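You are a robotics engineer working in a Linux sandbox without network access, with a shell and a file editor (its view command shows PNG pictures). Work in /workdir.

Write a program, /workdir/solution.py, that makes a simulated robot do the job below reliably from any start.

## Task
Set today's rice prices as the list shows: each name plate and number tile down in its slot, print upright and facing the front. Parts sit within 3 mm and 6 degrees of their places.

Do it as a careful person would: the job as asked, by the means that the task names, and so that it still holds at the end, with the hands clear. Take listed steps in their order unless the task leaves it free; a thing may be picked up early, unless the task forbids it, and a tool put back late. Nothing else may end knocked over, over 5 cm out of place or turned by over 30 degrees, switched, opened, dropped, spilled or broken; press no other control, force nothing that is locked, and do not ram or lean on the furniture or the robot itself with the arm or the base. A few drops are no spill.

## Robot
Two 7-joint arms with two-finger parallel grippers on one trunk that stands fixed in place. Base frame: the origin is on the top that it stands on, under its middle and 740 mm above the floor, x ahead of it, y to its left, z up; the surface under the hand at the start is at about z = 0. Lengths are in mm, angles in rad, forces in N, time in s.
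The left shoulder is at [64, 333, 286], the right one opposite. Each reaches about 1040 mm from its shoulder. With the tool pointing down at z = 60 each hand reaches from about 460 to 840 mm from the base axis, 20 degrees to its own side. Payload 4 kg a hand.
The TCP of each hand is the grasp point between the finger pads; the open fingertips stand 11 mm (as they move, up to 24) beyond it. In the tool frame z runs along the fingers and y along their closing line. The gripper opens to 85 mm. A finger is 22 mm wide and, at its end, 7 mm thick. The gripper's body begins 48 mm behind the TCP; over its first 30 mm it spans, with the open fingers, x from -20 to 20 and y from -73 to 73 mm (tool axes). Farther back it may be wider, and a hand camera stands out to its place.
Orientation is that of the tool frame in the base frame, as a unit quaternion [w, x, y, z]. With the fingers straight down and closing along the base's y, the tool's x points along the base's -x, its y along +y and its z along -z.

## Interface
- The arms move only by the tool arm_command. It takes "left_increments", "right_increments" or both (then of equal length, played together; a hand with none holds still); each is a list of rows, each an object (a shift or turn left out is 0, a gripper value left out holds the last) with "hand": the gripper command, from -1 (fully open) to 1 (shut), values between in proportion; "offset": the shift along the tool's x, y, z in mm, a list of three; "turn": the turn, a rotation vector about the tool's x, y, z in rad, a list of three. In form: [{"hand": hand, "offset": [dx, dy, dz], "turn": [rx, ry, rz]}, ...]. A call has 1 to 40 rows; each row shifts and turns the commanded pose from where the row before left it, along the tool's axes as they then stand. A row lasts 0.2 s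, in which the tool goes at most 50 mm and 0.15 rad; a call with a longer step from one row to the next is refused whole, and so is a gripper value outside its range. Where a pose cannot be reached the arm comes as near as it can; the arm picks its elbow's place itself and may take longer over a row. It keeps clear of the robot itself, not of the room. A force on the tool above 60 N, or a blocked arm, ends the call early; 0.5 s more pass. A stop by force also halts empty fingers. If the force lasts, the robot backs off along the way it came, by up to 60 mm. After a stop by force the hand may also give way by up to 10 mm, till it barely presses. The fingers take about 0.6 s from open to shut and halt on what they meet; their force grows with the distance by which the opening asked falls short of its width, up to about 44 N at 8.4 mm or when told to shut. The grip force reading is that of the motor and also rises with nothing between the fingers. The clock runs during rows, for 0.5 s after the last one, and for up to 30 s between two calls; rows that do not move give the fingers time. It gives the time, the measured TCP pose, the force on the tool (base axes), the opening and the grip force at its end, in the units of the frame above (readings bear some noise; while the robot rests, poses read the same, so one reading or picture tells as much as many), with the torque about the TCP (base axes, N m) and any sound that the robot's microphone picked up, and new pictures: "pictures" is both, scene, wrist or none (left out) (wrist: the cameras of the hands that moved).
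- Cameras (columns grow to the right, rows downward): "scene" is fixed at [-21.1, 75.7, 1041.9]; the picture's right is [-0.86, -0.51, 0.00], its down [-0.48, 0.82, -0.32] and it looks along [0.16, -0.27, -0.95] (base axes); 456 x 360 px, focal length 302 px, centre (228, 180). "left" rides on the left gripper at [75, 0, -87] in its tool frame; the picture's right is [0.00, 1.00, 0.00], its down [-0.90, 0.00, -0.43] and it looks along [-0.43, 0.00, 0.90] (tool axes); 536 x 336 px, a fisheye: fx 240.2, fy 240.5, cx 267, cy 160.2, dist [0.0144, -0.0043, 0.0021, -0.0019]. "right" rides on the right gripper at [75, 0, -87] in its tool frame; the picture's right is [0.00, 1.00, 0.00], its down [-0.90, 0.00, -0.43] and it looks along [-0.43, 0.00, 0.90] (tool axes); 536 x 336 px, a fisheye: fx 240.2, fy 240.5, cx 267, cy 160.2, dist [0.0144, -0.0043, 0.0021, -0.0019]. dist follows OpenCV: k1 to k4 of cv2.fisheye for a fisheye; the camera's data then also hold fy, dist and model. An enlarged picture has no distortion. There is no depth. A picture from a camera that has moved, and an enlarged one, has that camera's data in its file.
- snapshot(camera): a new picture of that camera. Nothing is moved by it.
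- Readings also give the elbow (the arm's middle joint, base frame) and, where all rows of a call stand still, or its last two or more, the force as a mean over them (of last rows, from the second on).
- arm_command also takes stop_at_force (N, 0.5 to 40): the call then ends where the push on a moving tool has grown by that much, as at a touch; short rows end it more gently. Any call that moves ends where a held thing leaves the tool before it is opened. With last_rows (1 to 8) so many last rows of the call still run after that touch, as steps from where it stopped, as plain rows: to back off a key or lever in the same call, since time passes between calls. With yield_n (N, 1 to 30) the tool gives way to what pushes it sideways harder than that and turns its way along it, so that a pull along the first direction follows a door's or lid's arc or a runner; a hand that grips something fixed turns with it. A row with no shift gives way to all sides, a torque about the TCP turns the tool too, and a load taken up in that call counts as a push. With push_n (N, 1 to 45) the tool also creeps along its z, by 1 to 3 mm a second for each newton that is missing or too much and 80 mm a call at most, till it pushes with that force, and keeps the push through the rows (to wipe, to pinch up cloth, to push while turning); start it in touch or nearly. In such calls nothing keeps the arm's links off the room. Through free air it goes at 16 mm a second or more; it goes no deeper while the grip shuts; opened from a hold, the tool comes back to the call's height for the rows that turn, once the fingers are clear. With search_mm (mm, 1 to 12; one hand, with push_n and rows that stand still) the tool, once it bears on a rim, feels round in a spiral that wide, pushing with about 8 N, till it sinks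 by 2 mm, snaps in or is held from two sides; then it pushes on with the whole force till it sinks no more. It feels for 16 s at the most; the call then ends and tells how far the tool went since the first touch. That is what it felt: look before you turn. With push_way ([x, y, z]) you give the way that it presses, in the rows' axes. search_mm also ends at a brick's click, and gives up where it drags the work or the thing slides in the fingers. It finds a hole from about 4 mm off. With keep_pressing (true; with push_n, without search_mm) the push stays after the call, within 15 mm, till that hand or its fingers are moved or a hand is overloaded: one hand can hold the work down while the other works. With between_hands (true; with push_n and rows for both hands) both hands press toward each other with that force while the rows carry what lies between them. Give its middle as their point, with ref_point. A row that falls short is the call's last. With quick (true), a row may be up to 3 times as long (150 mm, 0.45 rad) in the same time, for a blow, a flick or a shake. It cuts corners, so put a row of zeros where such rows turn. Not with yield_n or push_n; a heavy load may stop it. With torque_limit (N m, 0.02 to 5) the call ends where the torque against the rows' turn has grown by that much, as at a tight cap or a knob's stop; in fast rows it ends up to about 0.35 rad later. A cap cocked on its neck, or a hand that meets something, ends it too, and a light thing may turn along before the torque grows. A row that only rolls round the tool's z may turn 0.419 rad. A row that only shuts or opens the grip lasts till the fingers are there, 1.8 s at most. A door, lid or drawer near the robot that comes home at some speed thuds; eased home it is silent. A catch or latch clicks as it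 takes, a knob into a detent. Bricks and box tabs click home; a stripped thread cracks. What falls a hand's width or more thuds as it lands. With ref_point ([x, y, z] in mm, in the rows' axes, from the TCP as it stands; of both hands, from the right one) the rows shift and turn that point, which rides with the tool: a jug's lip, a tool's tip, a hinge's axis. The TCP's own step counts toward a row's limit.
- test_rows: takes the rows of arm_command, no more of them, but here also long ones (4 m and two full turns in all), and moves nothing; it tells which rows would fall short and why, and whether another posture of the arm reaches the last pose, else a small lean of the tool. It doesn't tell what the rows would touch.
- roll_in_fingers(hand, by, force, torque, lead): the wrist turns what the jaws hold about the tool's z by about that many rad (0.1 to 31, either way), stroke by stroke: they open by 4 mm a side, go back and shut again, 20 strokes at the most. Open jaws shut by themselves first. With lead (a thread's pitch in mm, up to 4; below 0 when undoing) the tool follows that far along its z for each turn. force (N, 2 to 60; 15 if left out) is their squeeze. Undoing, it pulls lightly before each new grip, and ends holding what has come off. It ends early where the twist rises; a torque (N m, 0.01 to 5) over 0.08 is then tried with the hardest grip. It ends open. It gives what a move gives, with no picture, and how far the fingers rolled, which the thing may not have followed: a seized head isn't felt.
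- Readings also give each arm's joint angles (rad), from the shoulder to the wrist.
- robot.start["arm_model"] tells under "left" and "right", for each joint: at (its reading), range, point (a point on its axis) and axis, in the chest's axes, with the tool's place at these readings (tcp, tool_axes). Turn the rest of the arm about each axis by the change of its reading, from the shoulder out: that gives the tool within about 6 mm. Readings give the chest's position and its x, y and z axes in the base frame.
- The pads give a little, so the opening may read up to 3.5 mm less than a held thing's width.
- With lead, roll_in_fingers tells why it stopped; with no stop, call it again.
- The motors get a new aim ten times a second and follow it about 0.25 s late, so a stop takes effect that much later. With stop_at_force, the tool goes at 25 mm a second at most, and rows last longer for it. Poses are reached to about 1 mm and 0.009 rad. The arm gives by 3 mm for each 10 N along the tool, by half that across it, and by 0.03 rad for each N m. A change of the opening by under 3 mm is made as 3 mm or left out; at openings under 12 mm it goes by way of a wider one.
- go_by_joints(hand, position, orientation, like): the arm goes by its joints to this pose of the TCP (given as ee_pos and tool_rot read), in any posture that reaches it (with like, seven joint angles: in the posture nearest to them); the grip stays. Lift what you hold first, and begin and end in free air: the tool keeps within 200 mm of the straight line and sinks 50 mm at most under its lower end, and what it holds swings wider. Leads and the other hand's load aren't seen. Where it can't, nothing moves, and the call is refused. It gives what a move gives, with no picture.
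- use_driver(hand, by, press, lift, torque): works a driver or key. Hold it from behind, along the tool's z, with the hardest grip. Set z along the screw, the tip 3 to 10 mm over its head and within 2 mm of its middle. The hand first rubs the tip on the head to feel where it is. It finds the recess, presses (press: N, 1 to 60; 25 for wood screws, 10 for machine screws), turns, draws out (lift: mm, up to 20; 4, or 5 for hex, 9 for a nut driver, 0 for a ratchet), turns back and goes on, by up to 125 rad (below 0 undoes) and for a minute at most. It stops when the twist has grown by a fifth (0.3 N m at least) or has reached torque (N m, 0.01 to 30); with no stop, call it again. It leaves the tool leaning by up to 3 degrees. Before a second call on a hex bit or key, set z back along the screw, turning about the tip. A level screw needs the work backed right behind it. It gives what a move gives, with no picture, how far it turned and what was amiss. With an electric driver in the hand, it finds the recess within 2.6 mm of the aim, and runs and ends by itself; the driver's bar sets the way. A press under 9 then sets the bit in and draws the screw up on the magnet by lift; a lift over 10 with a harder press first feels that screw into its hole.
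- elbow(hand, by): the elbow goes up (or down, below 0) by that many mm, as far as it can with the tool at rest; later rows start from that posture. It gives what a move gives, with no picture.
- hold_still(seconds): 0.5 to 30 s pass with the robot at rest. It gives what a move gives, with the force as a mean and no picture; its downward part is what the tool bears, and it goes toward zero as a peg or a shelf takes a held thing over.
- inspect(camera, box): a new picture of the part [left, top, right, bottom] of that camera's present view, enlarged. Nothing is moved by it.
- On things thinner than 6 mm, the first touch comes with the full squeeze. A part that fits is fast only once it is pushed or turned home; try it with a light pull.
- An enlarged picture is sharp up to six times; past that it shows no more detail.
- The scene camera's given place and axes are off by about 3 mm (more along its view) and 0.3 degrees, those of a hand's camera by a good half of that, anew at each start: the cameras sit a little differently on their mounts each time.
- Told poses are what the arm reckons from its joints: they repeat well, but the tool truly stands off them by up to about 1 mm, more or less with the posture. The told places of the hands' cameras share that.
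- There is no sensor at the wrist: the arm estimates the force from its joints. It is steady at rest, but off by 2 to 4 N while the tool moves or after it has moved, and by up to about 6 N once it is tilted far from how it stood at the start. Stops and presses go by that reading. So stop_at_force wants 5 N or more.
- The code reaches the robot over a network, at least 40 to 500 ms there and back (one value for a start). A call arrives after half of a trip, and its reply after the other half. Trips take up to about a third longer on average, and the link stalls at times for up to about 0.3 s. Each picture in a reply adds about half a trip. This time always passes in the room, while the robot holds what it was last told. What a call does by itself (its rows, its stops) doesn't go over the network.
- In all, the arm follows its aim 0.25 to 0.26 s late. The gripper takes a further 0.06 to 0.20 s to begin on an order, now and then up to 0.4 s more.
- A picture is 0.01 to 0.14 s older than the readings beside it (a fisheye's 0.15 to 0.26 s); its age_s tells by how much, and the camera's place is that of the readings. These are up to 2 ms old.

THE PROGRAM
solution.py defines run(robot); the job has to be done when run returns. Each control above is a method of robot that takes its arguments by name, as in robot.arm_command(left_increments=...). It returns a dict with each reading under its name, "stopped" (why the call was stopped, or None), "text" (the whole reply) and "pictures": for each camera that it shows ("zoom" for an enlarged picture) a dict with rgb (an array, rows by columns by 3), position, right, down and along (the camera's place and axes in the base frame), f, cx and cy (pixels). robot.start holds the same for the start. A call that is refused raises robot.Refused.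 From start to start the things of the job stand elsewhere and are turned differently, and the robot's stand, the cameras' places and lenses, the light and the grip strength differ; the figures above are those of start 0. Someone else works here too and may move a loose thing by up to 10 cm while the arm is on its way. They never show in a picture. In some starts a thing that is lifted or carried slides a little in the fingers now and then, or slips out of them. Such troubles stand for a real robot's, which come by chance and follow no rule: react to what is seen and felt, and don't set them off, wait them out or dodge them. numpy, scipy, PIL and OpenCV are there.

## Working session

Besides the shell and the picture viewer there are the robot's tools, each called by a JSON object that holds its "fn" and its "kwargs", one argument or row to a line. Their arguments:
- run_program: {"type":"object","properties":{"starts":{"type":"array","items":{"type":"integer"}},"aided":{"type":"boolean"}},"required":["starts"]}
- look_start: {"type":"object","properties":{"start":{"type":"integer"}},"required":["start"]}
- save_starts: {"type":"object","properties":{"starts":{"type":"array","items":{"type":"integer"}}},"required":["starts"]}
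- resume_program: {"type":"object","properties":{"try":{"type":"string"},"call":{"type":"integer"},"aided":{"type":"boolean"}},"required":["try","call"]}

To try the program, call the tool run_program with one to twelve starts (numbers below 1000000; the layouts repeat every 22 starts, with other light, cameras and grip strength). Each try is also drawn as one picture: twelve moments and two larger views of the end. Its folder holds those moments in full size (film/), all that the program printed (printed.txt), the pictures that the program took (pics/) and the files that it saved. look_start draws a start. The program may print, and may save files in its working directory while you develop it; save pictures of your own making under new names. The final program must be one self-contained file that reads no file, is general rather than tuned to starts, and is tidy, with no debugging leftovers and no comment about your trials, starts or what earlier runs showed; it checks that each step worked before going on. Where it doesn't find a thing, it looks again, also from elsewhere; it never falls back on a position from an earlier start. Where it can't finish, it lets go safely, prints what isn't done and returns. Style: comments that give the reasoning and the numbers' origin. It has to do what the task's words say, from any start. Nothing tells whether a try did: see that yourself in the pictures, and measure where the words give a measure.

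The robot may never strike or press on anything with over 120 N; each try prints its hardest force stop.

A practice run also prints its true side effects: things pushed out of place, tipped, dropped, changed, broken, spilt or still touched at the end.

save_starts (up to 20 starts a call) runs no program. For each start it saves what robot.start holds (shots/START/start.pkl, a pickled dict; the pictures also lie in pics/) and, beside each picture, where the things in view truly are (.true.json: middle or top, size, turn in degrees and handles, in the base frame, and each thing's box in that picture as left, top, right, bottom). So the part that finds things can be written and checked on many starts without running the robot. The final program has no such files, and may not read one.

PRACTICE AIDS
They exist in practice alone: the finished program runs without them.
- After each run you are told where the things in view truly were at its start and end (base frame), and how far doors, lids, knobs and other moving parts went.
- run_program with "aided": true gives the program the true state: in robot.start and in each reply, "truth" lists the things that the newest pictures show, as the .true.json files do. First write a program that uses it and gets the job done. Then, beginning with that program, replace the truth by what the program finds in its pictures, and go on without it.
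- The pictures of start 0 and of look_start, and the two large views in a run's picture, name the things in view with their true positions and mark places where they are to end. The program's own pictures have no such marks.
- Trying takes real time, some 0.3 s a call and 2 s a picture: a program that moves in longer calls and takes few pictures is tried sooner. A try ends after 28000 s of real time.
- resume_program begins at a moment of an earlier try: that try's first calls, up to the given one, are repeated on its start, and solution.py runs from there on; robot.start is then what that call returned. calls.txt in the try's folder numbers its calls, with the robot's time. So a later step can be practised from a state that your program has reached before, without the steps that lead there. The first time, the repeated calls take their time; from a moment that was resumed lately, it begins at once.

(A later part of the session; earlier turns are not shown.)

```bash
cd /workdir && cat src/z_dev.py dev.py exp/drops.py; cat t15.py t17.py; ls runs runs/009_start8 runs/008_start1
```

```text
import pickle, time, traceback, sys, io
np.set_printoptions(suppress=True, precision=2, linewidth=200)
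def _xy(F): return np.array([F[0,3],F[1,3],F[2,3],np.degrees(yaw_of(F))])
class DevJob(Job):
    def __init__(self, robot):
        self.log=[]; self.truth={}
        super().__init__(robot)
    def call(self, control, **a):
        try: r=super().call(control, **a)
        except Trouble as e: print('   REFUSED',e); raise
        txt=[l for l in r['text'].split('\n') if not l.startswith(('left_','right_','chest','clock','taken')) and 'joints allow' not in l and 'f, cx and cy' not in l]
        if r['stopped'] or txt: print('   reply',control,r['stopped'],txt)
        return r
    def picture(self, camera, data):
        p=super().picture(camera,data)
        self.log.append(dict(camera=camera,data={k:(cv2.imencode('.png',v)[1] if k=='rgb' else v) for k,v in data.items()},tool=p.tool,opening=p.opening,mount=self.mount.get(camera),frames=dict(self.frames),
            sockets=[q.socket for q in self.pieces],truth=self.reading.get('truth'),extra=dict(getattr(self,'extra',{})),reading={k:v for k,v in self.reading.items() if k not in('pictures','truth','text','arm_model')}))
        return p
    def note(self, text, owner=None, frame=None):
        out=f"[{self.reading['clock']:.0f}s p{len(self.log)-1}] {text}"
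        if frame is not None:
            out+=f' at {_xy(frame)}'
            name={'tile':'digit holder','plate':'plate holder','list':'rice price list'}.get(owner)
            for t in self.reading.get('truth') or []:
                if t['name']==name: out+=f" true {t['centre'][:2]} {t['yaw']}"
        print(out)
    def near(self,point):
        T=[t for t in self.reading.get('truth') or [] if 'rice plate' in t['name'] or 'tile' in t['name']]
        return min(T,key=lambda t:np.linalg.norm(np.array(t['centre'])-point)) if T else None
    def held(self,hand,what,piece,grip):
        F=self.tool(hand)@inverse(grip); c=apply(F,[0,0,28]); t=self.near(c); out=''
        if t and what!='gripped': out=f"true-exp {apply(inverse(F),t['centre'])-[0,0,28]} tilt {t['tilt']} yaw {t['yaw']-np.degrees(yaw_of(F)):.1f} {t['name']}"
        self.note(f"{what} w {self.opening(hand)} g {self.reading[hand+'_grasp_force']} f {self.reading[hand+'_ft_force']} {out}")
    def show_truth(self,piece):
        for t in self.reading.get('truth') or []:
            if ('rice plate' in t['name'] or 'tile' in t['name']) and t['tilt']>3: print('   ',t)
        print('   tool',self.tool(self.hand)[:3,3])
    def placed_note(self,piece,foot):
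        t=self.near(apply(foot,[0,0,28]))
        if t: self.note(f"PLACED {t['name']} off {apply(inverse(foot),t['centre'])-[0,0,28]} tilt {t['tilt']} yaw {t['yaw']-np.degrees(yaw_of(foot)):.1f}")

def run(robot):
    OLD=sys.stdout; BUF=sys.stdout=io.StringIO()
    job=DevJob(robot); t0=time.process_time()
    try: job.work()
    except Exception: traceback.print_exc(file=__import__('sys').stdout)
    pickle.dump(job.log,open('log.pkl','wb')); print('cpu',round(time.process_time()-t0))
    out=BUF.getvalue(); open('out.txt','w').write(out); sys.stdout=OLD
    print('\n'.join(l[:200] for l in out.split('\n') if any(k in l for k in ('TROUBLE','Trouble','Error','NO PLAN','cpu','leant'))))
import glob
exec(''.join(open(f).read() for f in sorted(glob.glob('/workdir/src/[a-y]_*.py'))))
import pickle, json, cam, time, sys
from sheet import sheet
np.set_printoptions(suppress=True,precision=2,linewidth=170)
def q2T(p,q):
    T=np.eye(4); T[:3,:3]=Rotation.from_quat([q[1],q[2],q[3],q[0]]).as_matrix(); T[:3,3]=p; return T
def start(s): return pickle.load(open(f'/workdir/shots/{s}/start.pkl','rb'))
def start_pics(st): return [Picture(st['pictures']['scene'])]+[Picture(st['pictures'][h],tool=q2T(st[h+'_ee_pos'],st[h+'_tool_rot'])) for h in HANDS]
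def truth(s):
    T={}
    for c in ['scene','left','right']:
        for t in json.load(open(f'/workdir/shots/{s}/pics/000_{c}.true.json'))['things']: T[(t['name'],tuple(t['centre']))]=t
    T=list(T.values()); o={}
    for t in T:
        if 'eight' in t['name']: o['tile']=flat_pose(*t['centre'][:2],np.radians(t['yaw']))
        if 'list' in t['name']: o['list']=flat_pose(*t['centre'][:2],np.radians(t['yaw']))
    P=[t for t in T if 'rice plate' in t['name']]
    o['plate']=flat_pose(*np.mean([t['centre'][:2] for t in P],0),np.radians(P[0]['yaw']))
    return o
def xy(F): return np.array([F[0,3],F[1,3],F[2,3],np.degrees(yaw_of(F))])
def draw(p,edges,F,boxes=(),scale=1,im=None,col=(255,0,255)):
    if im is None: im=cv2.resize(p.rgb.astype('u1'),None,fx=scale,fy=scale,interpolation=cv2.INTER_CUBIC)
    P=apply(F,edges.points); ok=p.sees(P,boxes)
    for u in p.project(P[ok]): cv2.circle(im,tuple(np.rint(((u+.5)*scale-.5)*8).astype(int)),6,col,-1,cv2.LINE_AA,3)
    return im
def load_log(run):
    L=pickle.load(open(glob.glob(f'/workdir/runs/{run}*/log.pkl')[0],'rb'))
    for e in L:
        d=dict(e['data']); d['rgb']=cv2.imdecode(d['rgb'],1); e['data']=d
        e['pic']=Picture(d,e['mount'] if e['mount'] is not None else np.eye(4),e['tool'],e['opening'])
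    return L
def show(run,idx,out='/workdir/view/a.png',cols=4,scale=0.75):
    L=load_log(run); sheet([L[i]['data']['rgb'][...,::-1] for i in idx],out,cols,scale,idx)
class FakeRobot:
    class Refused(Exception): pass
    def __init__(s,st): s.start=st
def job_at(s,e=None):
    j=Job(FakeRobot(start(s))); j.note=lambda *a,**k:None
    if e:
        j.frames=dict(e['frames']); j.reading.update(e['reading'])
        for p,so in zip(j.pieces,e['sockets']): p.socket=so
    return j

class Drops(DevJob):
    def work(self):
        rng=np.random.default_rng(int(abs(self.robot.start['left_ee_pos'][0])*10))
        self.overview()
        for hand in HANDS: self.calibrate(hand)
        self.read_list()
        for kind in HOLDERS: self.read_holder(kind)
        self.match()
        pickle.dump(dict(tones=[p.tone for p in self.pieces],cells=self.cells),open('tones.pkl','wb'))
        loose=[]
        for slot in rng.permutation(12):
            piece=self.wanted[slot]; goal=('board',int(slot))
            src=self.foot(piece.socket)
            if any(np.linalg.norm(c[:2]-src[:2,3])<75 for c in loose): continue
            cost,hand,grip,take,put=self.plan(piece.kind,src,self.foot(goal))
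            if hand is None: continue
            self.hand=hand
            self.make_way(hand); self.set_opening(hand,NARROW); self.travel(hand,take); self.call('hold_still',seconds=0.5)
            foot=self.measure(hand,piece.socket)
            self.reach(hand,foot@grip,within=1.0,speed=100); self.rows(hand,[{'hand':1},{}])
            home=piece.socket; piece.socket=None
            try:
                self.reach(hand,raised(foot@grip,LIFT),speed=100)
                self.snapshot(hand); name=self.near(self.tool(hand)[:3,3])['name']
                if len(loose)%3==2 or rng.random()<0.4:
                    self.travel(hand,put); self.call('hold_still',seconds=0.5)
                    self.glide(hand,pose((*rng.uniform(-35,35,2),0))@self.tool(hand))
                else:
                    f=rng.uniform(0.1,0.7); d=(self.foot(goal)[:3,3]-src[:3,3])*f; d[2]=40*f
                    self.glide(hand,pose(d)@self.tool(hand))
                self.rows(hand,[{'hand':-0.5},{},{},{},{}])
            except Trouble as e:
                self.note(f'TROUBLE {e}')
            self.call('hold_still',seconds=1)
            self.glide(hand,raised(self.tool(hand),90))
            self.set_opening(hand,85)
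            self.extra=dict(drop=len(loose),piece=self.pieces.index(piece),name=name,view='far')
            T=[]
            for cam in (hand,'scene'):
                self.snapshot(cam); T+=[t for t in self.reading['truth'] if t['name']==name]
            known=loose+[apply(self.foot(p.socket),[0,0,28]) for p in self.pieces if p.socket]
            T=[t for t in T if min(np.linalg.norm(np.array(t['centre'])-k) for k in known)>6]
            if not T:
                self.note(f'DROP {name} unseen'); loose.append(np.array([0,0,-700.])); self.extra={}; continue
            c=np.array(T[0]['centre']); loose.append(c)
            self.note(f"DROP {T[0]} from {self.tool(hand)[:3,3]}")
            self.extra.update(true=T[0],view='near')
            pts=c+grid((-90,90),(-90,90),(-10,30))
            for b0 in (0,120,240):
                try: self.look(pts,260,[(direction(b0+a,d),abs(a)/40+abs(d-62)/20) for a in (0,-30,30) for d in (62,75)])
                except Trouble as e:
                    self.note(f'TROUBLE {e}')
                    if 'stopped' in str(e): raise
            self.extra={}

def run(robot):
    OLD=sys.stdout; BUF=sys.stdout=io.StringIO()
    job=Drops(robot)
    try: job.work()
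    except Exception: traceback.print_exc(file=sys.stdout)
    pickle.dump(job.log,open('log.pkl','wb'))
    out=BUF.getvalue(); open('out.txt','w').write(out); sys.stdout=OLD
    print('\n'.join(l[:200] for l in out.split('\n') if any(k in l for k in ('TROUBLE','Trouble','Error','leant'))))
from dev import *
exec(open('exp/loose.py').read())
def own_density(ts):
    return tone_density(np.concatenate([shades(t+(4.9,0.25,0.45)) for t in ts]),(1,2.0,2.4))
def cases(starts=(8,9,13,14)):
  for s in starts:
    L=load_log(f'009_start{s}'); T=pickle.load(open(f'runs/009_start{s}/tones.pkl','rb'))
    wood={c:wood_tone(L[i]['pic']) for i,c in enumerate(('scene','left','right'))}
    S=[[] for _ in range(6)]
    for e in L[1:12]:
        e2=dict(e); e2['frames']=L[12]['frames']
        j,g,b=scenery(s,e2); _,label=render(e['pic'],g,b); t=small_tones(e['pic'],wood[e['camera']])
        for n in range(6): S[n].append(t[label==n])
    usual=[tone_density(np.concatenate(x),(1.5,.8,.8)) for x in S]
    owns=[]
    for k in range(13):
        t=T['tones'][k]-wood[L[10 if k<4 else 11]['camera']]
        cells=[c-wood[L[9]['camera']] for c,(kind,_) in zip(T['cells'],SLOTS) if (kind=='plate')==(k<4)]
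        c=min(cells,key=lambda c:np.linalg.norm((c-t)*(.4,1,1)))
        owns.append(own_density([t,c] if k!=9 else [t]))
    for d in sorted({e['extra']['drop'] for e in L if 'drop' in e['extra']}):
        E=[e for e in L if e['extra'].get('drop')==d]
        near=[e for e in E if e['extra']['view']=='near']
        if not near: continue
        k=E[0]['extra']['piece']
        for e in E:
            j,g,b=scenery(s,e)
            e['boxes']=sum(g,[])
            e['ev']=evidence(e['pic'],wood[e['camera']],g,usual+[owns[i] for i,p in enumerate(j.pieces) if p.socket],b,owns[k])
        yield s,d,k,[e for e in E if e['extra']['view']=='far'],near
def scenery(s,e):
    j=job_at(s,e)
    groups=[placed(j.frames['board'],STEP_BOXES),placed(j.frames['board'],[(m,h+1) for m,h in RIM_BOXES]),placed(j.frames['list'],[(LIST_BOXES[0][0],LIST_BOXES[0][1]+4),block(pose(),(355,206,4))])]
    groups+=[placed(j.frames[k],holder_thing(k,[]).boxes) for k in HOLDERS]
    groups+=[[piece_box(j.foot(p.socket),p.kind)] for p in j.pieces if p.socket]
    balls=[MAST_BALLS[:3]]
    for h in HANDS:
        balls.append(j.arms[h].column)
        if h!=e['camera']:
            m,r=j.arms[h].balls(j.joints(h)[None],np.r_[HAND_BALLS,FINGER_BALLS]); balls.append(np.c_[m[0],r])
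    return j,groups,np.concatenate(balls)+(0,0,0,8)
def vis(odds): return np.dstack([np.maximum(-odds,0)*120,np.maximum(odds,0)*255,np.maximum(odds,0)*255]).astype('u1')
if __name__=='__main__':
  ims=[];lab=[]
  for s,d,k,far,near in cases():
    ims.append(vis(near[0]['ev'][1])); lab.append(f'{s}.{d}')
  sheet(ims,'view/a.png',7,0.8,lab)
from dev import *
exec(open('exp/loose.py').read())
def load():
  C=pickle.load(open('cases.pkl','rb'))
  for c in C:
    for w in ('far','near'):
        o=[]
        for d,cam_,tool,op,a,b in c[w]:
            p=Picture(d,tool=tool,opening=op); p.camera=cam_; o.append((p,a,b))
        c[w]=o
  return C
if __name__=='__main__':
  ims=[];lab=[]
  for c in load():
    kind='plate' if c['k']<4 else 'tile'; tc=np.array(c['true']['centre']); t=time.time()
    far=spots(c['far'],(0,-800,4),(650,800,150),7,6)
    rank=[i for i,(p,sc) in enumerate(far) if np.linalg.norm(p-tc)<60]
    near=spots(c['near'],np.maximum(tc-(80,90,60),(-99,-999,3)),tc+(90,70,60),4,3)
    res=[]
    box=(np.eye(4),np.array([WIDTH[kind],THICK,HEIGHT])/2); E=Edges(box_lines(box),3); P=[x[0] for x in c['near']]
    for p,sc in near:
        for F in lying(c['near'],kind,p):
            F2=F
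            for it in range(2): F2,sup,_=polish(P,E,F2,[box],(3,3,3,.1,.1,.1),c['boxes'])
            cv=cover(c['near'],kind,F2[None,:3,3],F2[None,:3,:3],4)[0]/WIDTH[kind]/HEIGHT/len(P)
            res.append((sup*max(cv,0)**.5,sup,cv,F2,F))
    if not res: print(c['s'],c['d'],'nothing'); continue
    res.sort(key=lambda r:-r[0]); _,sup,cv,F,F0=res[0]
    other=[round(float(r[0]),2) for r in res if np.linalg.norm(r[3][:3,3]-F[:3,3])>15][:1]
    print(c['s'],c['d'],c['true']['name'][:12],'rank',rank[:1],'n',len(P),f'sup {sup:.2f} cov {cv:.2f} sure {res[0][0]:.2f}',other,'err',F[:3,3]-tc,'pre',np.round(np.linalg.norm(F0[:3,3]-tc),1),'tilt',round(np.degrees(np.arccos(abs(F[2,2])))),c['true']['tilt'],f'{time.time()-t:.1f}s')
    ims.append(draw(P[0],E,F,placed(F,[box]))[120:416,120:416,::-1]); lab.append(f"{c['s']}.{c['d']}")
  sheet(ims,'view/a.png',7,0.75,lab)
runs:
002_start1
003_start0
004_start0
005_start0
006_start0
006_start1
006_start2
006_start3
007_start1
008_start1
008_start3
008_start4
008_start5
008_start6
008_start7
009_start13
009_start14
009_start8
009_start9
010_start0
011_start0

runs/008_start1:
calls.txt
film
film.png
log.pkl
out.txt
pics
printed.txt
solution.py

runs/009_start8:
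calls.txt
film
film.png
log.pkl
out.txt
pics
printed.txt
solution.py
tones.pkl
```

```bash
cd /workdir && cat exp/loose.py; nproc; free -g
```

```text
from scipy.ndimage import gaussian_filter
TONE_LOW, TONE_STEP, TONE_BINS = np.array([2.4, -1.7, -1.5]), np.array([0.15, 0.05, 0.05]), (23, 70, 72)

def tone_bins(tone):
    return tuple(np.moveaxis(np.clip((tone - TONE_LOW) / TONE_STEP, 0, np.array(TONE_BINS) - 1).astype(int), -1, 0))

def tone_density(tone, blur):
    counts = np.zeros(TONE_BINS, np.float32)
    np.add.at(counts, tone_bins(tone), 1 / max(len(tone), 1))
    return gaussian_filter(counts, blur)

def shades(tone):
    light, red, yellow = tone
    green = light - (red - yellow) / 3
    linear = (np.maximum(np.exp([green + red, green, green - yellow]) - 12, 1) / 255) ** 2.2
    mix = grid(np.geomspace(0.12, 2.2, 30), (0, 0, 0.006, 0.015, 0.04))
    return tones(255 * np.minimum(mix[:, :1] * (linear + mix[:, 1:]), 1) ** (1 / 2.2))

def render(picture, groups, balls):
    rows, cols = np.mgrid[0:picture.size[1]:2, 0:picture.size[0]:2]
    pixels = np.dstack([cols, rows]) + 0.5
    rays, eye = picture.rays(pixels).astype(np.float32), picture.camera[:3, 3]
    depth = np.where(rays[..., 2] < -0.05, -eye[2] / np.minimum(rays[..., 2], -0.05), 5000)
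    label = np.zeros(depth.shape, int)
    for number, boxes in [(-1, picture.hand_boxes())] + list(enumerate(groups, 1)):
        for middle, half in boxes:
            origin, ray = apply(inverse(middle), eye), rays @ middle[:3, :3] + 1e-9
            one, other = (-half - origin) / ray, (half - origin) / ray
            enter, leave = np.minimum(one, other).max(-1), np.maximum(one, other).min(-1)
            hit = (enter < leave) & (leave > 0) & (enter < depth)
            depth[hit], label[hit] = enter[hit], number
    for ball in balls:
        along = rays @ (ball[:3] - eye)
        hit = ((ball[:3] - eye) @ (ball[:3] - eye) - along ** 2 < ball[3] ** 2) & (along > 0) & (along < depth)
        depth[hit], label[hit] = along[hit], -1
    label[~picture.shows(pixels)] = -1
    return depth.astype(np.float32), label

def evidence(picture, groups, balls, tone):
    depth, label = render(picture, groups, balls)
    seen = tones(cv2.resize(cv2.GaussianBlur(picture.rgb,(0,0),0.7), label.shape[::-1], interpolation=cv2.INTER_AREA))
    own = tone_density(shades(tone), (1, 1.5, 1.8))[tone_bins(seen)]
    odds = np.zeros(label.shape, np.float32)
    for number in np.unique(label[label >= 0]):
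        part = label == number
        usual = tone_density(seen[part], (1, 1.0, 1.0))[tone_bins(seen[part])]
        odds[part] = np.log((own[part] + 1e-5) / (usual * 0.5 + 2e-5))
    return depth, np.clip(odds / 1.5, -1, 1)

def small_tones(picture, wood):
    return tones(cv2.resize(cv2.GaussianBlur(picture.rgb,(0,0),0.7), None, fx=0.5, fy=0.5, interpolation=cv2.INTER_AREA)) - wood + (4.9,0.25,0.45)

def evidence(picture, wood, groups, usuals, balls, own):
    depth, label = render(picture, groups, balls)
    bins = tone_bins(small_tones(picture, wood))
    usual = np.array(usuals)[(np.maximum(label,0),) + bins]
    odds = np.log((own[bins] + 3e-6) / (usual + 1e-5))
    return depth, np.clip(odds / 1.5, -1, 1) * (label >= 0)

def shades(tone):
    light, red, yellow = tone
    green = light - (red - yellow) / 3
    linear = (np.maximum(np.exp([green + red, green, green - yellow]) - 12, 1) / 255) ** 2.2
    mix = grid(np.r_[np.geomspace(0.15, 2.0, 24), np.geomspace(0.5, 1.6, 12)], (0, 0, 0.006, 0.015, 0.04))
    return tones(255 * np.minimum(mix[:, :1] * (linear + mix[:, 1:]), 1) ** (1 / 2.2))

def skin(kind, spacing=6.0):
    """Points on a piece's surface, from its middle, with normals scaled by the area that each stands for."""
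    size = np.array([WIDTH[kind], THICK, HEIGHT])
    counts = np.ceil(size / spacing).astype(int)
    ticks = [((np.arange(n) + 0.5) / n - 0.5) * s for n, s in zip(counts, size)]
    points, normals = [], []
    for axis, sign in itertools.product(range(3), (-1, 1)):
        face = grid(*[[sign * size[i] / 2] if i == axis else ticks[i] for i in range(3)])
        points.append(face)
        normals.append(np.tile(np.eye(3)[axis] * sign * size.prod() / size[axis] / len(face), (len(face), 1)))
    return np.concatenate(points), np.concatenate(normals)

def cover(clues, kind, middles, turns, spacing):
    points, normals = skin(kind, spacing)
    inked = (np.abs(points[:, 0]) < WIDTH[kind] / 2 - 9) & (np.abs(points[:, 2]) < HEIGHT / 2 - 5)
    total = np.zeros(len(middles))
    places = (points @ turns.transpose(0, 2, 1) + middles[:, None]).astype(np.float32)
    facing = (normals @ turns.transpose(0, 2, 1)).astype(np.float32)
    for picture, depth, odds in clues:
        toward = picture.camera[:3, 3].astype(np.float32) - places
        distance = np.linalg.norm(toward, axis=-1)
        area = np.maximum((toward * facing).sum(-1), 0) / distance
        pixels = picture.project(places) / 2 - 0.25
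        values = picture.read(pixels, odds)
        values = np.where(inked, np.maximum(values, 0), values)
        total += (area * values * (distance < picture.read(pixels, depth) + 4)).sum(1)
    return total

def spots(clues, low, high, cell, count):
    places = grid(*[np.arange(a, b, cell) for a, b in zip(low, high)])
    total, seen = np.zeros(len(places)), np.zeros(len(places))
    for picture, depth, odds in clues:
        pixels = picture.project(places)
        distance = np.linalg.norm(places - picture.camera[:3, 3], axis=1)
        blur = 4 * picture.focal[0] / 2 / np.median(distance)
        free = picture.shows(pixels) & (distance < picture.read(pixels / 2 - 0.25, depth) + 2)
        total += picture.read(pixels / 2 - 0.25, cv2.GaussianBlur(np.maximum(odds,-0.3), (0, 0), blur)) * free
        seen += free
    score = total / np.maximum(seen, 2) ** 0.5
    found = []
    while len(found) < count and score.max() > 0.1:
        found.append((places[score.argmax()], score.max()))
        score[np.linalg.norm(places - found[-1][0], axis=1) < 35] = 0
    return found

def lying(clues, kind, near):
    chance = np.random.default_rng(0)
    results = []
    middles = near + chance.normal(size=(3000, 3)) * (WIDTH[kind] + HEIGHT) / 12
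    middles[:, 2] = np.abs(middles[:, 2])
    turns = Rotation.random(3000, chance)
    scores = cover(clues, kind, middles, turns.as_matrix(), 12)
    keep = np.argsort(-scores)[:16]
    middles, turns = middles[keep], turns[keep]
    for step in np.geomspace(8, 0.7, 16):
        n = len(middles); m = 60
        shifts = chance.normal(size=(n, m, 3)) * step * chance.random((n,m,1)); twists = chance.normal(size=(n, m, 3)) * step / 20 * chance.random((n,m,1))
        shifts[:, 0] = twists[:, 0] = 0
        tries = (middles[:, None] + shifts).reshape(-1, 3)
        tried = Rotation.from_rotvec(twists.reshape(-1, 3)) * turns[np.repeat(np.arange(n), m)]
        scores = cover(clues, kind, tries, tried.as_matrix(), 9 if step > 2 else 5).reshape(n, m)
        best = np.arange(n) * m + scores.argmax(1)
        best = best[np.argsort(-scores.max(1))[:max(4, n - 1)]]
        middles, turns = tries[best], tried[best]
    return [pose(m, t) for m, t in zip(middles, turns.as_rotvec())]
2
               total        used        free      shared  buff/cache   available
Mem:               3           0           3           0           0           3
Swap:              0           0           0
```

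View /workdir/runs/008_start1/film.png

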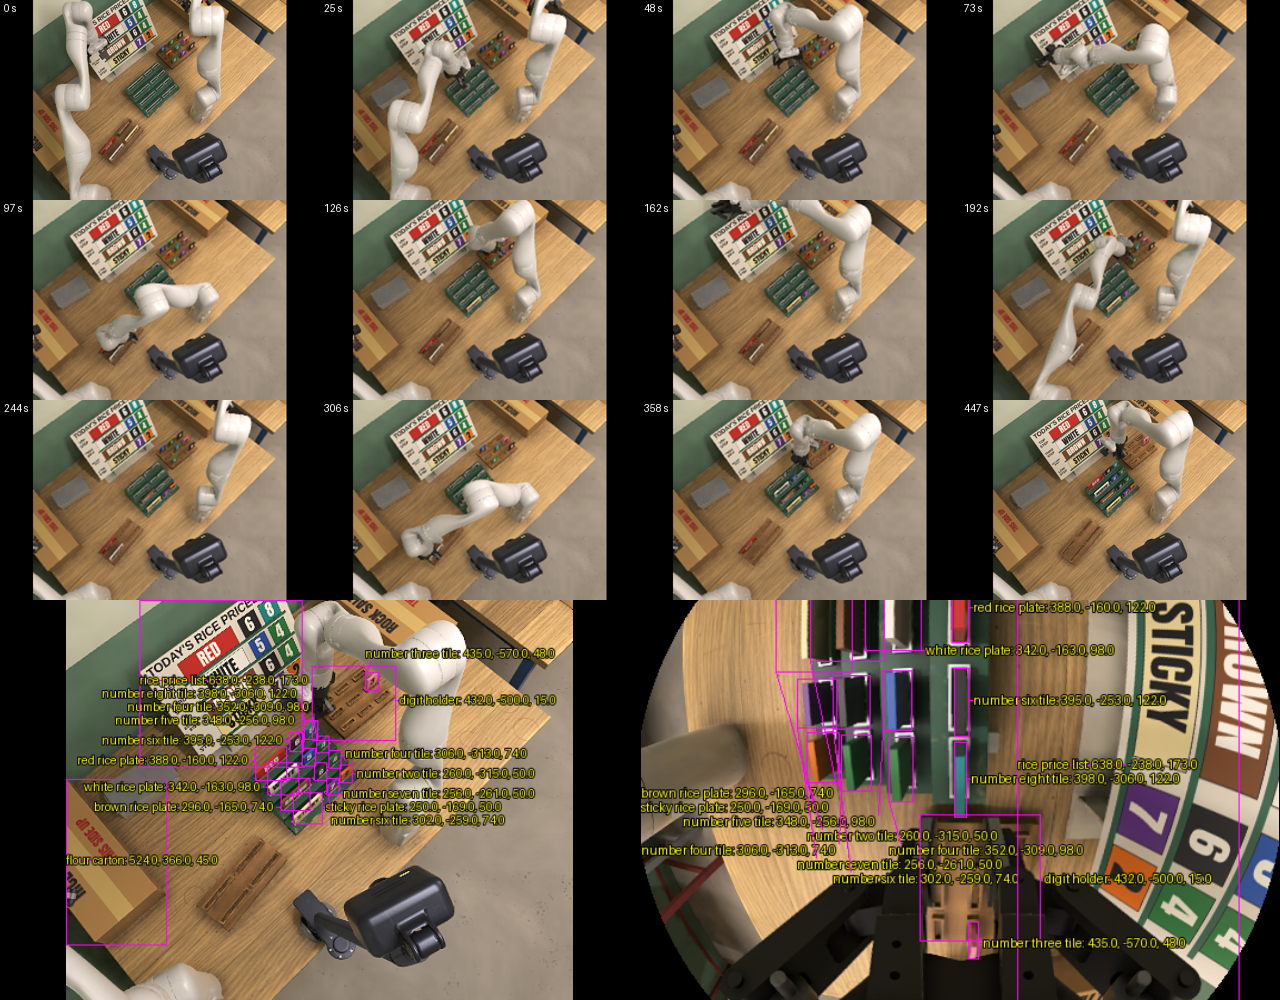

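```bash
cd /workdir && cut -c1-230 runs/008_start1/out.txt | head -90; grep -h "reply\|REFUSED" runs/00[689]*/out.txt | sed 's/[0-9.-]\+/N/g' | cut -c1-260 | sort | uniq -c | sort -rn | head -30
```

```text
[4s p2] overview list 0.73 at [ 640.29 -236.41   -0.12  -87.34]
[4s p2] overview board 0.59 at [ 323.64 -223.29    0.01  -86.05]
[4s p2] overview tile 0.62 at [ 433.04 -501.57   -0.11  -88.21] true [433.0, -500.0] -88.0
[4s p2] overview plate 0.58 at [212.26  86.45   0.07 -77.87] true [213.0, 87.0] -78.0
[16s p3] calib left support 0.88 at [ 321.44 -219.46    5.48  -85.96]
[21s p4] calib left support 0.90 at [ 323.9  -220.29    5.46  -85.94]
[25s p5] calib left support 0.89 at [ 323.92 -219.78    5.57  -85.94]
[25s p5] mount left [ 0.74 -1.16  4.81] [ 0. -0. -0.] at [ 323.11 -220.08    0.38  -85.95]
[43s p6] calib right support 0.88 at [ 322.52 -221.6    -4.44  -86.2 ]
[48s p7] calib right support 0.89 at [ 323.49 -220.72   -4.41  -86.19]
[59s p8] calib right support 0.87 at [ 322.98 -219.45   -4.5   -86.17]
[59s p8] mount right [ 0.06 -0.21 -4.4 ] [0. 0. 0.] at [ 322.71 -220.4     0.06  -86.19]
[65s p9] list support 0.87 at [ 638.92 -235.75   -1.17  -87.5 ] true [638.0, -238.0] -87.0
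[65s p9] cells [[5.15, 0.08, 0.3], [4.48, 0.48, -0.71], [4.54, 0.62, 1.07], [4.43, 0.39, 0.38], [3.95, 0.03, 0.04], [4.39, -0.71, 0.56], [5.33, 0.03, 0.07], [4.55, -0.42, -0.54], [4.48, -0.66, 0.55], [4.51, 1.06, 0.1], [4.15, 0.03
[69s p10] holder plate support 0.71 like 0.66 at [213.33  87.14  -0.77 -78.22] true [213.0, 87.0] -78.0
[69s p10]   tone ('plate', 0) 150 [4.79 0.09 0.19]
[69s p10]   tone ('plate', 1) 150 [4.92 0.15 0.38]
[69s p10]   tone ('plate', 2) 150 [3.81 1.09 0.3 ]
[69s p10]   tone ('plate', 3) 150 [4.4  0.38 0.37]
[80s p11] holder tile support 0.64 like 0.74 at [ 432.81 -499.68   -0.99  -88.32] true [433.0, -500.0] -88.0
[80s p11]   tone ('tile', 0) 150 [ 4.16 -0.55  0.65]
[80s p11]   tone ('tile', 1) 150 [ 4.39  0.51 -0.6 ]
[80s p11]   tone ('tile', 2) 150 [3.86 0.16 0.2 ]
[80s p11]   tone ('tile', 3) 150 [3.99 0.66 1.38]
[80s p11]   tone ('tile', 4) 150 [ 4.12 -0.92  0.07]
[80s p11]   tone ('tile', 5) 150 [ 4.55  0.56 -0.08]
[80s p11]   tone ('tile', 6) 150 [ 4.09 -0.36 -0.52]
[80s p11]   tone ('tile', 7) 150 [ 3.91 -0.67  0.63]
[80s p11]   tone ('tile', 8) 150 [3.49 0.16 0.13]
[80s p11] match [1, 1, 3, 3, 8, 7, 0, 6, 0, 2, 2, 4] [0.14 0.12 0.39 0.02 0.25 0.2  0.25 0.2  0.2  0.34 0.24 0.27] next [0.19 0.63 1.02 0.31 0.25 0.2  0.37 0.81 0.24 0.73 0.31 0.68]
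[80s p11] --- ('plate', 1) -> ('board', 0) right cost 1.7 tilt 20 side 1.0
[92s p11] posture off [-0.01  0.   -0.01 -0.    0.    0.   -0.01]
[93s p12] measure ('plate', 1) support 0.60 like 0.35 moved 0.6 at [213.27  86.65  -1.2  -78.23] true [213.0, 87.0] -78.0
[97s p12] gripped w 7.2 g 23.6 f [2.0, 0.7, 0.7] 
[98s p13] lifted w 6.7 g 23.5 f [0.8, 0.0, -1.6] true-exp [-0.12  0.2   1.09] tilt 1 yaw 0.3 sticky rice plate
[102s p14] measure ('board', 0) support 0.80 like 0.86 moved 0.5 at [ 322.34 -220.77    0.01  -86.1 ]
[102s p15] arrived w 6.7 g 23.9 f [0.2, 3.0, -0.5] true-exp [ 0.35 -0.06  0.49] tilt 0 yaw -0.0 sticky rice plate
[106s p15] inserted: None off [-0.1  0.3 -0.8] force [1.1, -0.1, 2.2]
[108s p16] PLACED sticky rice plate off [-0.07  0.34 -0.01] tilt 0 yaw 0.1
[108s p16] --- ('tile', 1) -> ('board', 1) right cost 3.8 tilt 30 side 1.0
[126s p16] posture off [ 0.   -0.    0.01 -0.   -0.01  0.01  0.01]
[127s p17] measure ('tile', 1) support 0.67 like 0.76 moved 0.6 at [ 432.5  -499.89   -1.5   -88.24] true [433.0, -500.0] -88.0
[133s p17] gripped w 6.7 g 24.0 f [2.2, -0.6, 0.2] 
[134s p18] lifted w 6.7 g 23.4 f [2.0, -0.1, -1.1] true-exp [-0.35 -0.7   2.13] tilt 0 yaw 0.4 number seven tile
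[146s p19] measure ('board', 1) support 0.82 like 0.91 moved 0.5 at [ 322.51 -220.39   -0.22  -86.14]
[146s p20] arrived w 6.7 g 23.6 f [3.2, 0.1, -0.8] true-exp [0.22 0.37 1.63] tilt 0 yaw 0.3 number seven tile
[150s p20] inserted: None off [-0.3 -0.2 -1.8] force [0.9, 0.2, 3.2]
[152s p21] PLACED number seven tile off [-0.44 -0.08  0.22] tilt 0 yaw 0.1
[152s p21] --- ('tile', 3) -> ('board', 2) left cost 3.5 tilt 30 side 1.0
[188s p21] posture off [ 0.03  0.    0.08  0.01 -0.09 -0.01  0.04]
[189s p22] measure ('tile', 3) support 0.67 like 0.66 moved 1.4 at [ 433.55 -500.08   -0.57  -88.03] true [433.0, -500.0] -88.0
[193s p22] gripped w 6.7 g 23.9 f [1.1, 1.3, 1.3] 
[195s p23] lifted w 6.7 g 23.8 f [0.6, 2.1, 1.1] true-exp [ 0.31 -0.42  0.73] tilt 0 yaw 0.4 number two tile
[200s p24] measure ('board', 2) support 0.81 like 0.73 moved 1.0 at [ 323.15 -220.24    0.57  -86.  ]
[200s p25] arrived w 6.7 g 23.8 f [0.2, 0.9, 0.6] true-exp [ 0.06 -0.56 -0.07] tilt 0 yaw 0.1 number two tile
[206s p25] inserted: None off [ 0.5 -0.5 -1. ] force [0.5, 0.2, 3.0]
[209s p26] PLACED number two tile off [-0.36 -0.62 -0.61] tilt 0 yaw -0.0
[209s p26] --- ('plate', 3) -> ('board', 3) left cost 1.1 tilt 0 side 1.0
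[221s p26] posture off [-0.03 -0.   -0.04 -0.    0.02  0.   -0.03]
[222s p27] measure ('plate', 3) support 0.66 like 0.45 moved 1.0 at [213.18  87.41  -0.54 -77.99] true [213.0, 87.0] -78.0
[226s p27] gripped w 6.7 g 24.0 f [-0.6, -0.2, 2.1] 
[227s p28] lifted w 6.7 g 23.8 f [0.0, 1.2, 0.6] true-exp [-0.24  0.44  1.2 ] tilt 0 yaw 0.1 brown rice plate
[231s p29] measure ('board', 3) support 0.71 like 0.93 moved 0.2 at [ 323.26 -220.15    0.74  -85.98]
[231s p30] arrived w 6.7 g 23.6 f [0.2, 0.5, 0.5] true-exp [-0.35  0.03  1.1 ] tilt 0 yaw 0.0 brown rice plate
[235s p30] inserted: None off [ 0.2  0.1 -1.7] force [0.5, -0.1, 0.6]
[238s p31] PLACED brown rice plate off [-0.42 -0.32 -0.74] tilt 0 yaw -0.0
[238s p31] --- ('tile', 8) -> ('board', 4) right cost 2.9 tilt 20 side 1.0
[256s p31] posture off [ 0.01 -0.    0.02  0.   -0.   -0.    0.01]
[258s p32] measure ('tile', 8) support 0.75 like 0.65 moved 1.6 at [ 432.45 -499.51   -1.63  -88.42] true [433.0, -500.0] -88.0
[261s p32] gripped w 6.7 g 23.8 f [0.9, 0.7, -1.0] 
[263s p33] lifted w 6.7 g 23.9 f [1.6, 0.5, -1.2] true-exp [1.28 0.11 2.41] tilt 0 yaw 0.5 number six tile
[267s p34] measure ('board', 4) support 0.74 like 0.86 moved 1.3 at [ 322.55 -220.7    -0.25  -86.13]
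[267s p35] arrived w 6.7 g 24.0 f [3.6, -0.4, -0.4] true-exp [1.09 0.17 1.81] tilt 0 yaw 0.2 number six tile
[273s p35] inserted: None off [-0.9 -0.4 -1.6] force [3.6, 1.5, 2.3]
[276s p36] PLACED number six tile off [ 0.36 -0.06  0.25] tilt 0 yaw 0.1
[276s p36] --- ('tile', 7) -> ('board', 5) right cost 3.0 tilt 20 side 1.0
[281s p36] posture off [ 0.03 -0.    0.05  0.   -0.03 -0.02  0.03]
[282s p37] measure ('tile', 7) support 0.71 like 0.56 moved 0.5 at [ 432.24 -499.88   -1.43  -88.39] true [433.0, -500.0] -88.0
[286s p37] gripped w 6.7 g 23.8 f [1.3, 1.1, 0.2] 
[288s p38] lifted w 6.7 g 23.9 f [0.8, 1.0, -0.4] true-exp [-0.11  0.3   1.2 ] tilt 0 yaw 0.1 number four tile
[292s p39] measure ('board', 5) support 0.73 like 0.89 moved 0.1 at [ 322.61 -220.75   -0.3   -86.12]
[292s p40] arrived w 6.7 g 23.2 f [4.3, -0.6, -1.7] true-exp [-0.29  0.19  1.5 ] tilt 0 yaw 0.0 number four tile
[296s p40] inserted: None off [ 0.1  0.5 -1.2] force [1.3, 0.6, 4.4]
[299s p41] PLACED number four tile off [0.44 0.21 0.27] tilt 0 yaw 0.1
[299s p41] --- ('plate', 0) -> ('board', 6) right cost 1.1 tilt 5 side 1.0
[306s p41] posture off [ 0.    0.    0.01  0.   -0.   -0.    0.  ]
[307s p42] measure ('plate', 0) support 0.53 like 0.73 moved 1.0 at [212.81  87.04  -1.36 -78.15] true [213.0, 87.0] -78.0
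[310s p42] gripped w 6.7 g 23.4 f [1.1, 0.6, 0.9] 
[312s p43] lifted w 6.7 g 24.1 f [1.3, 1.5, -0.4] true-exp [0.62 0.12 0.88] tilt 0 yaw 0.2 white rice plate
[315s p44] measure ('board', 6) support 0.64 like 0.92 moved 0.5 at [ 322.21 -220.47   -0.1   -86.15]
     13    reply arm_command None ['heard: thud']
     10    reply arm_command stopped in row N (right hand): the force on the tool changed by as much as was asked; the commanded pose now lies on the row's line, as far along as the tool got ["stopped in row N (right hand): the force on the tool changed by as much as 
      6    reply arm_command stopped in row N (left hand): the force on the tool changed by as much as was asked; the commanded pose now lies on the row's line, as far along as the tool got ["stopped in row N (left hand): the force on the tool changed by as much as wa
      1    reply go_by_joints stopped (left hand): the held thing left the tool; the commanded pose is now the measured one ['heard: thud', 'stopped (left hand): the held thing left the tool; the commanded pose is now the measured one']
```

```bash
cd /workdir && python3 -V; grep -h -B3 -A8 "left the tool" runs/00[68]*/out.txt runs/006*/printed.txt | cut -c1-250 | head -70; echo ------; grep -h "arrived\|lifted" runs/008*/out.txt runs/006*/printed.txt | python3 -c "
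import sys,re
for l in sys.stdin:
    m=re.search(r'true-exp \[(.*?)\] tilt (\d+)',l)
    if m:
        v=[float(x) for x in m[1].split()]
        if abs(v[0])>1.8 or v[2]<-1.2 or int(m[2])>1: print(l.strip()[:150])
"; grep -n -A3 -B3 "go_by_joints" runs/008_start3/calls.txt | tail -20
```

```text
Python 3.13.15
[164s p27] measure ('tile', 8) support 0.72 like 0.71 moved 0.1 at [ 270.7  -499.52   -0.98  -73.52] true [271.0, -499.0] -73.0
[168s p27] gripped w 6.7 g 28.7 f [0.8, 0.5, -0.4] 
[170s p28] lifted w 6.7 g 28.7 f [0.9, 1.2, -0.5] true-exp [-0.87  0.28  1.94] tilt 0 yaw 0.5 number six tile
   reply go_by_joints stopped (left hand): the held thing left the tool; the commanded pose is now the measured one ['heard: thud', 'stopped (left hand): the held thing left the tool; the commanded pose is now the measured one']
[173s p28] TROUBLE the left arm was stopped on its way: stopped (left hand): the held thing left the tool; the commanded pose is now the measured one
    {'name': 'number six tile', 'centre': [499.0, -624.0, 4.0], 'size': [40.0, 7.0, 56.0], 'yaw': -11.0, 'tilt': 90, 'foot_top_z': [0.0, 7.0]}
   tool [ 394.6 -400.3  181.3]
[176s p30] --- ('tile', 7) -> ('board', 5) left cost 2.5 tilt 30 side 1.0
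[180s p30] posture off [ 0.   -0.   -0.01  0.    0.02 -0.   -0.02]
[181s p31] measure ('tile', 7) support 0.74 like 0.64 moved 0.4 at [ 270.38 -499.45   -1.14  -73.45] true [271.0, -499.0] -73.0
[186s p31] gripped w 6.7 g 28.8 f [1.8, 0.5, -0.3] 
[187s p32] lifted w 6.7 g 29.0 f [0.6, 0.1, -1.5] true-exp [-0.44  0.85  0.43] tilt 0 yaw 0.3 number four tile
[193s p33] measure ('board', 5) support 0.78 like 0.79 moved 0.2 at [ 255.09 -224.01   -0.14  -88.1 ]
--
[460s p66] posture off [-0.   -0.   -0.    0.01 -0.   -0.01 -0.  ]
[461s p67] measure ('tile', 4) support 0.51 like 0.70 moved 1.0 at [ 221.08 -406.     -1.23 -100.77] true [221.0, -405.0] -101.0
[465s p67] gripped w 6.8 g 43.1 f [0.1, 1.0, 1.2] 
   reply arm_command stopped in row 6 (left hand): the held thing left the tool; the commanded pose is now the measured one ['stopped in row 6 (left hand): the held thing left the tool; the commanded pose is now the measured one']
Traceback (most recent call last):
  File "solution.py", line 1164, in run
    try: job.work()
         ~~~~~~~~^^
  File "solution.py", line 1122, in work
    self.transfer(piece, ("board", slot))
    ~~~~~~~~~~~~~^^^^^^^^^^^^^^^^^^^^^^^^
  File "solution.py", line 1089, in transfer
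--
    ~~~~~~~~~~^^^^^^^^^^^^^^^^^^^^^^^^^^^^^^^^^^^^^^^^^^^^
  File "solution.py", line 737, in reach
    raise Trouble(f"the {hand} hand was stopped: {stopped}")
<run_path>.Trouble: the left hand was stopped: stopped in row 6 (left hand): the held thing left the tool; the commanded pose is now the measured one
cpu 34
--
[482s p62] measure ('tile', 2) support 0.55 like 0.64 moved 1.9 at [184.28  14.49  -1.37 -81.63] true [184.0, 15.0] -82.0
[485s p62] gripped w 7.3 g 20.8 f [0.4, 0.1, 2.7] 
[487s p63] lifted w 6.8 g 20.6 f [1.4, -1.1, 2.5] true-exp [-0.27 -0.03  1.6 ] tilt 1 yaw -0.3 number six tile
   reply go_by_joints stopped (left hand): the held thing left the tool; the commanded pose is now the measured one ['heard: thud', 'stopped (left hand): the held thing left the tool; the commanded pose is now the measured one']
Traceback (most recent call last):
  File "solution.py", line 1164, in run
    try: job.work()
         ~~~~~~~~^^
  File "solution.py", line 1122, in work
    self.transfer(piece, ("board", slot))
    ~~~~~~~~~~~~~^^^^^^^^^^^^^^^^^^^^^^^^
  File "solution.py", line 1095, in transfer
--
    ~~~~~~~~~~^^^^^^^^^^^^
  File "solution.py", line 763, in swing
    raise Trouble(f"the {hand} arm was stopped on its way: {stopped}")
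<run_path>.Trouble: the left arm was stopped on its way: stopped (left hand): the held thing left the tool; the commanded pose is now the measured one
cpu 42
------
[385s p62] lifted w 6.7 g 28.9 f [0.4, 0.2, -0.2] true-exp [-0.18  0.01 -1.47] tilt 2 yaw -0.2 number eight tile
[389s p64] arrived w 6.7 g 28.2 f [0.1, 0.0, 2.3] true-exp [-0.94  0.41 -1.77] tilt 2 yaw -0.1 number eight tile
[274s p35] arrived w 6.8 g 29.2 f [1.7, 1.6, -4.3] true-exp [-0.98  0.01  0.13] tilt 2 yaw 0.1 number six tile
[430s p60] arrived w 6.8 g 29.6 f [2.1, 0.3, -1.2] true-exp [-0.02  0.2  -4.8 ] tilt 0 yaw 0.1 red rice plate
[151s p18] lifted w 6.8 g 20.9 f [0.7, -0.3, -1.2] true-exp [1.92 0.09 1.54] tilt 0 yaw 0.5 number seven tile
[175s p15] arrived w 7.2 g 34.4 f [-0.2, -2.6, 0.6] true-exp [ 0.51 -0.49 -2.71] tilt 2 yaw -0.2 sticky rice plate
[394s p40] arrived w 6.7 g 35.0 f [-0.9, -0.9, 0.7] true-exp [-0.55 -0.4  -2.08] tilt 1 yaw 0.0 white rice plate
[466s p60] arrived w 6.8 g 39.7 f [2.2, 1.8, -2.5] true-exp [-1.84 -0.    1.19] tilt 1 yaw 0.1 red rice plate
[126s p15] arrived w 6.8 g 43.8 f [0.3, -2.0, 0.7] true-exp [ 1.21 -0.74 -2.42] tilt 1 yaw -0.2 sticky rice plate
[218s p28] lifted w 6.8 g 43.1 f [0.9, 0.5, 0.2] true-exp [-1.85  0.    1.28] tilt 0 yaw -0.5 brown rice plate
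[256s p35] arrived w 6.8 g 43.7 f [0.4, -0.6, -1.9] true-exp [-0.51 -0.8  -1.77] tilt 3 yaw 0.2 number six tile
[370s p53] lifted w 6.8 g 43.7 f [-0.6, 0.3, -0.8] true-exp [-0.59 -0.   -2.47] tilt 2 yaw -0.4 number four tile
[374s p55] arrived w 6.8 g 43.4 f [0.9, 0.1, 0.2] true-exp [-1.12  0.3  -2.17] tilt 2 yaw 0.2 number four tile
[267s p28] lifted w 6.8 g 20.6 f [0.8, -0.8, 0.6] true-exp [ 1.92  0.86 -0.87] tilt 0 yaw -0.1 brown rice plate
[432s p55] arrived w 6.8 g 21.2 f [1.0, -1.7, -0.7] true-exp [-1.84  1.1   0.79] tilt 0 yaw 0.5 number four tile
[458s p58] lifted w 6.8 g 21.1 f [-0.5, -1.8, 2.3] true-exp [-3.52 -0.4   1.17] tilt 0 yaw 0.3 red rice plate
[462s p60] arrived w 6.8 g 21.2 f [0.2, 0.0, 3.6] true-exp [-4.2  -0.58 -3.1 ] tilt 2 yaw 0.2 red rice plate
212-212 358.6 s inspect
213:213 362.8 s go_by_joints
214-214 363.9 s hold_still
215-215 364.0 s inspect
216-216 364.3 s inspect
--
221-221 371.0 s arm_command
222-222 372.4 s arm_command
223-223 372.5 s inspect
224:224 378.4 s go_by_joints
225-225 379.6 s hold_still
226-226 379.7 s inspect
227-227 381.6 s arm_command
228-228 383.0 s arm_command
229-229 384.8 s arm_command
230-230 385.1 s inspect
231:231 387.6 s go_by_joints
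232-232 388.7 s hold_still
233-233 388.8 s inspect
234-234 389.0 s inspect
```

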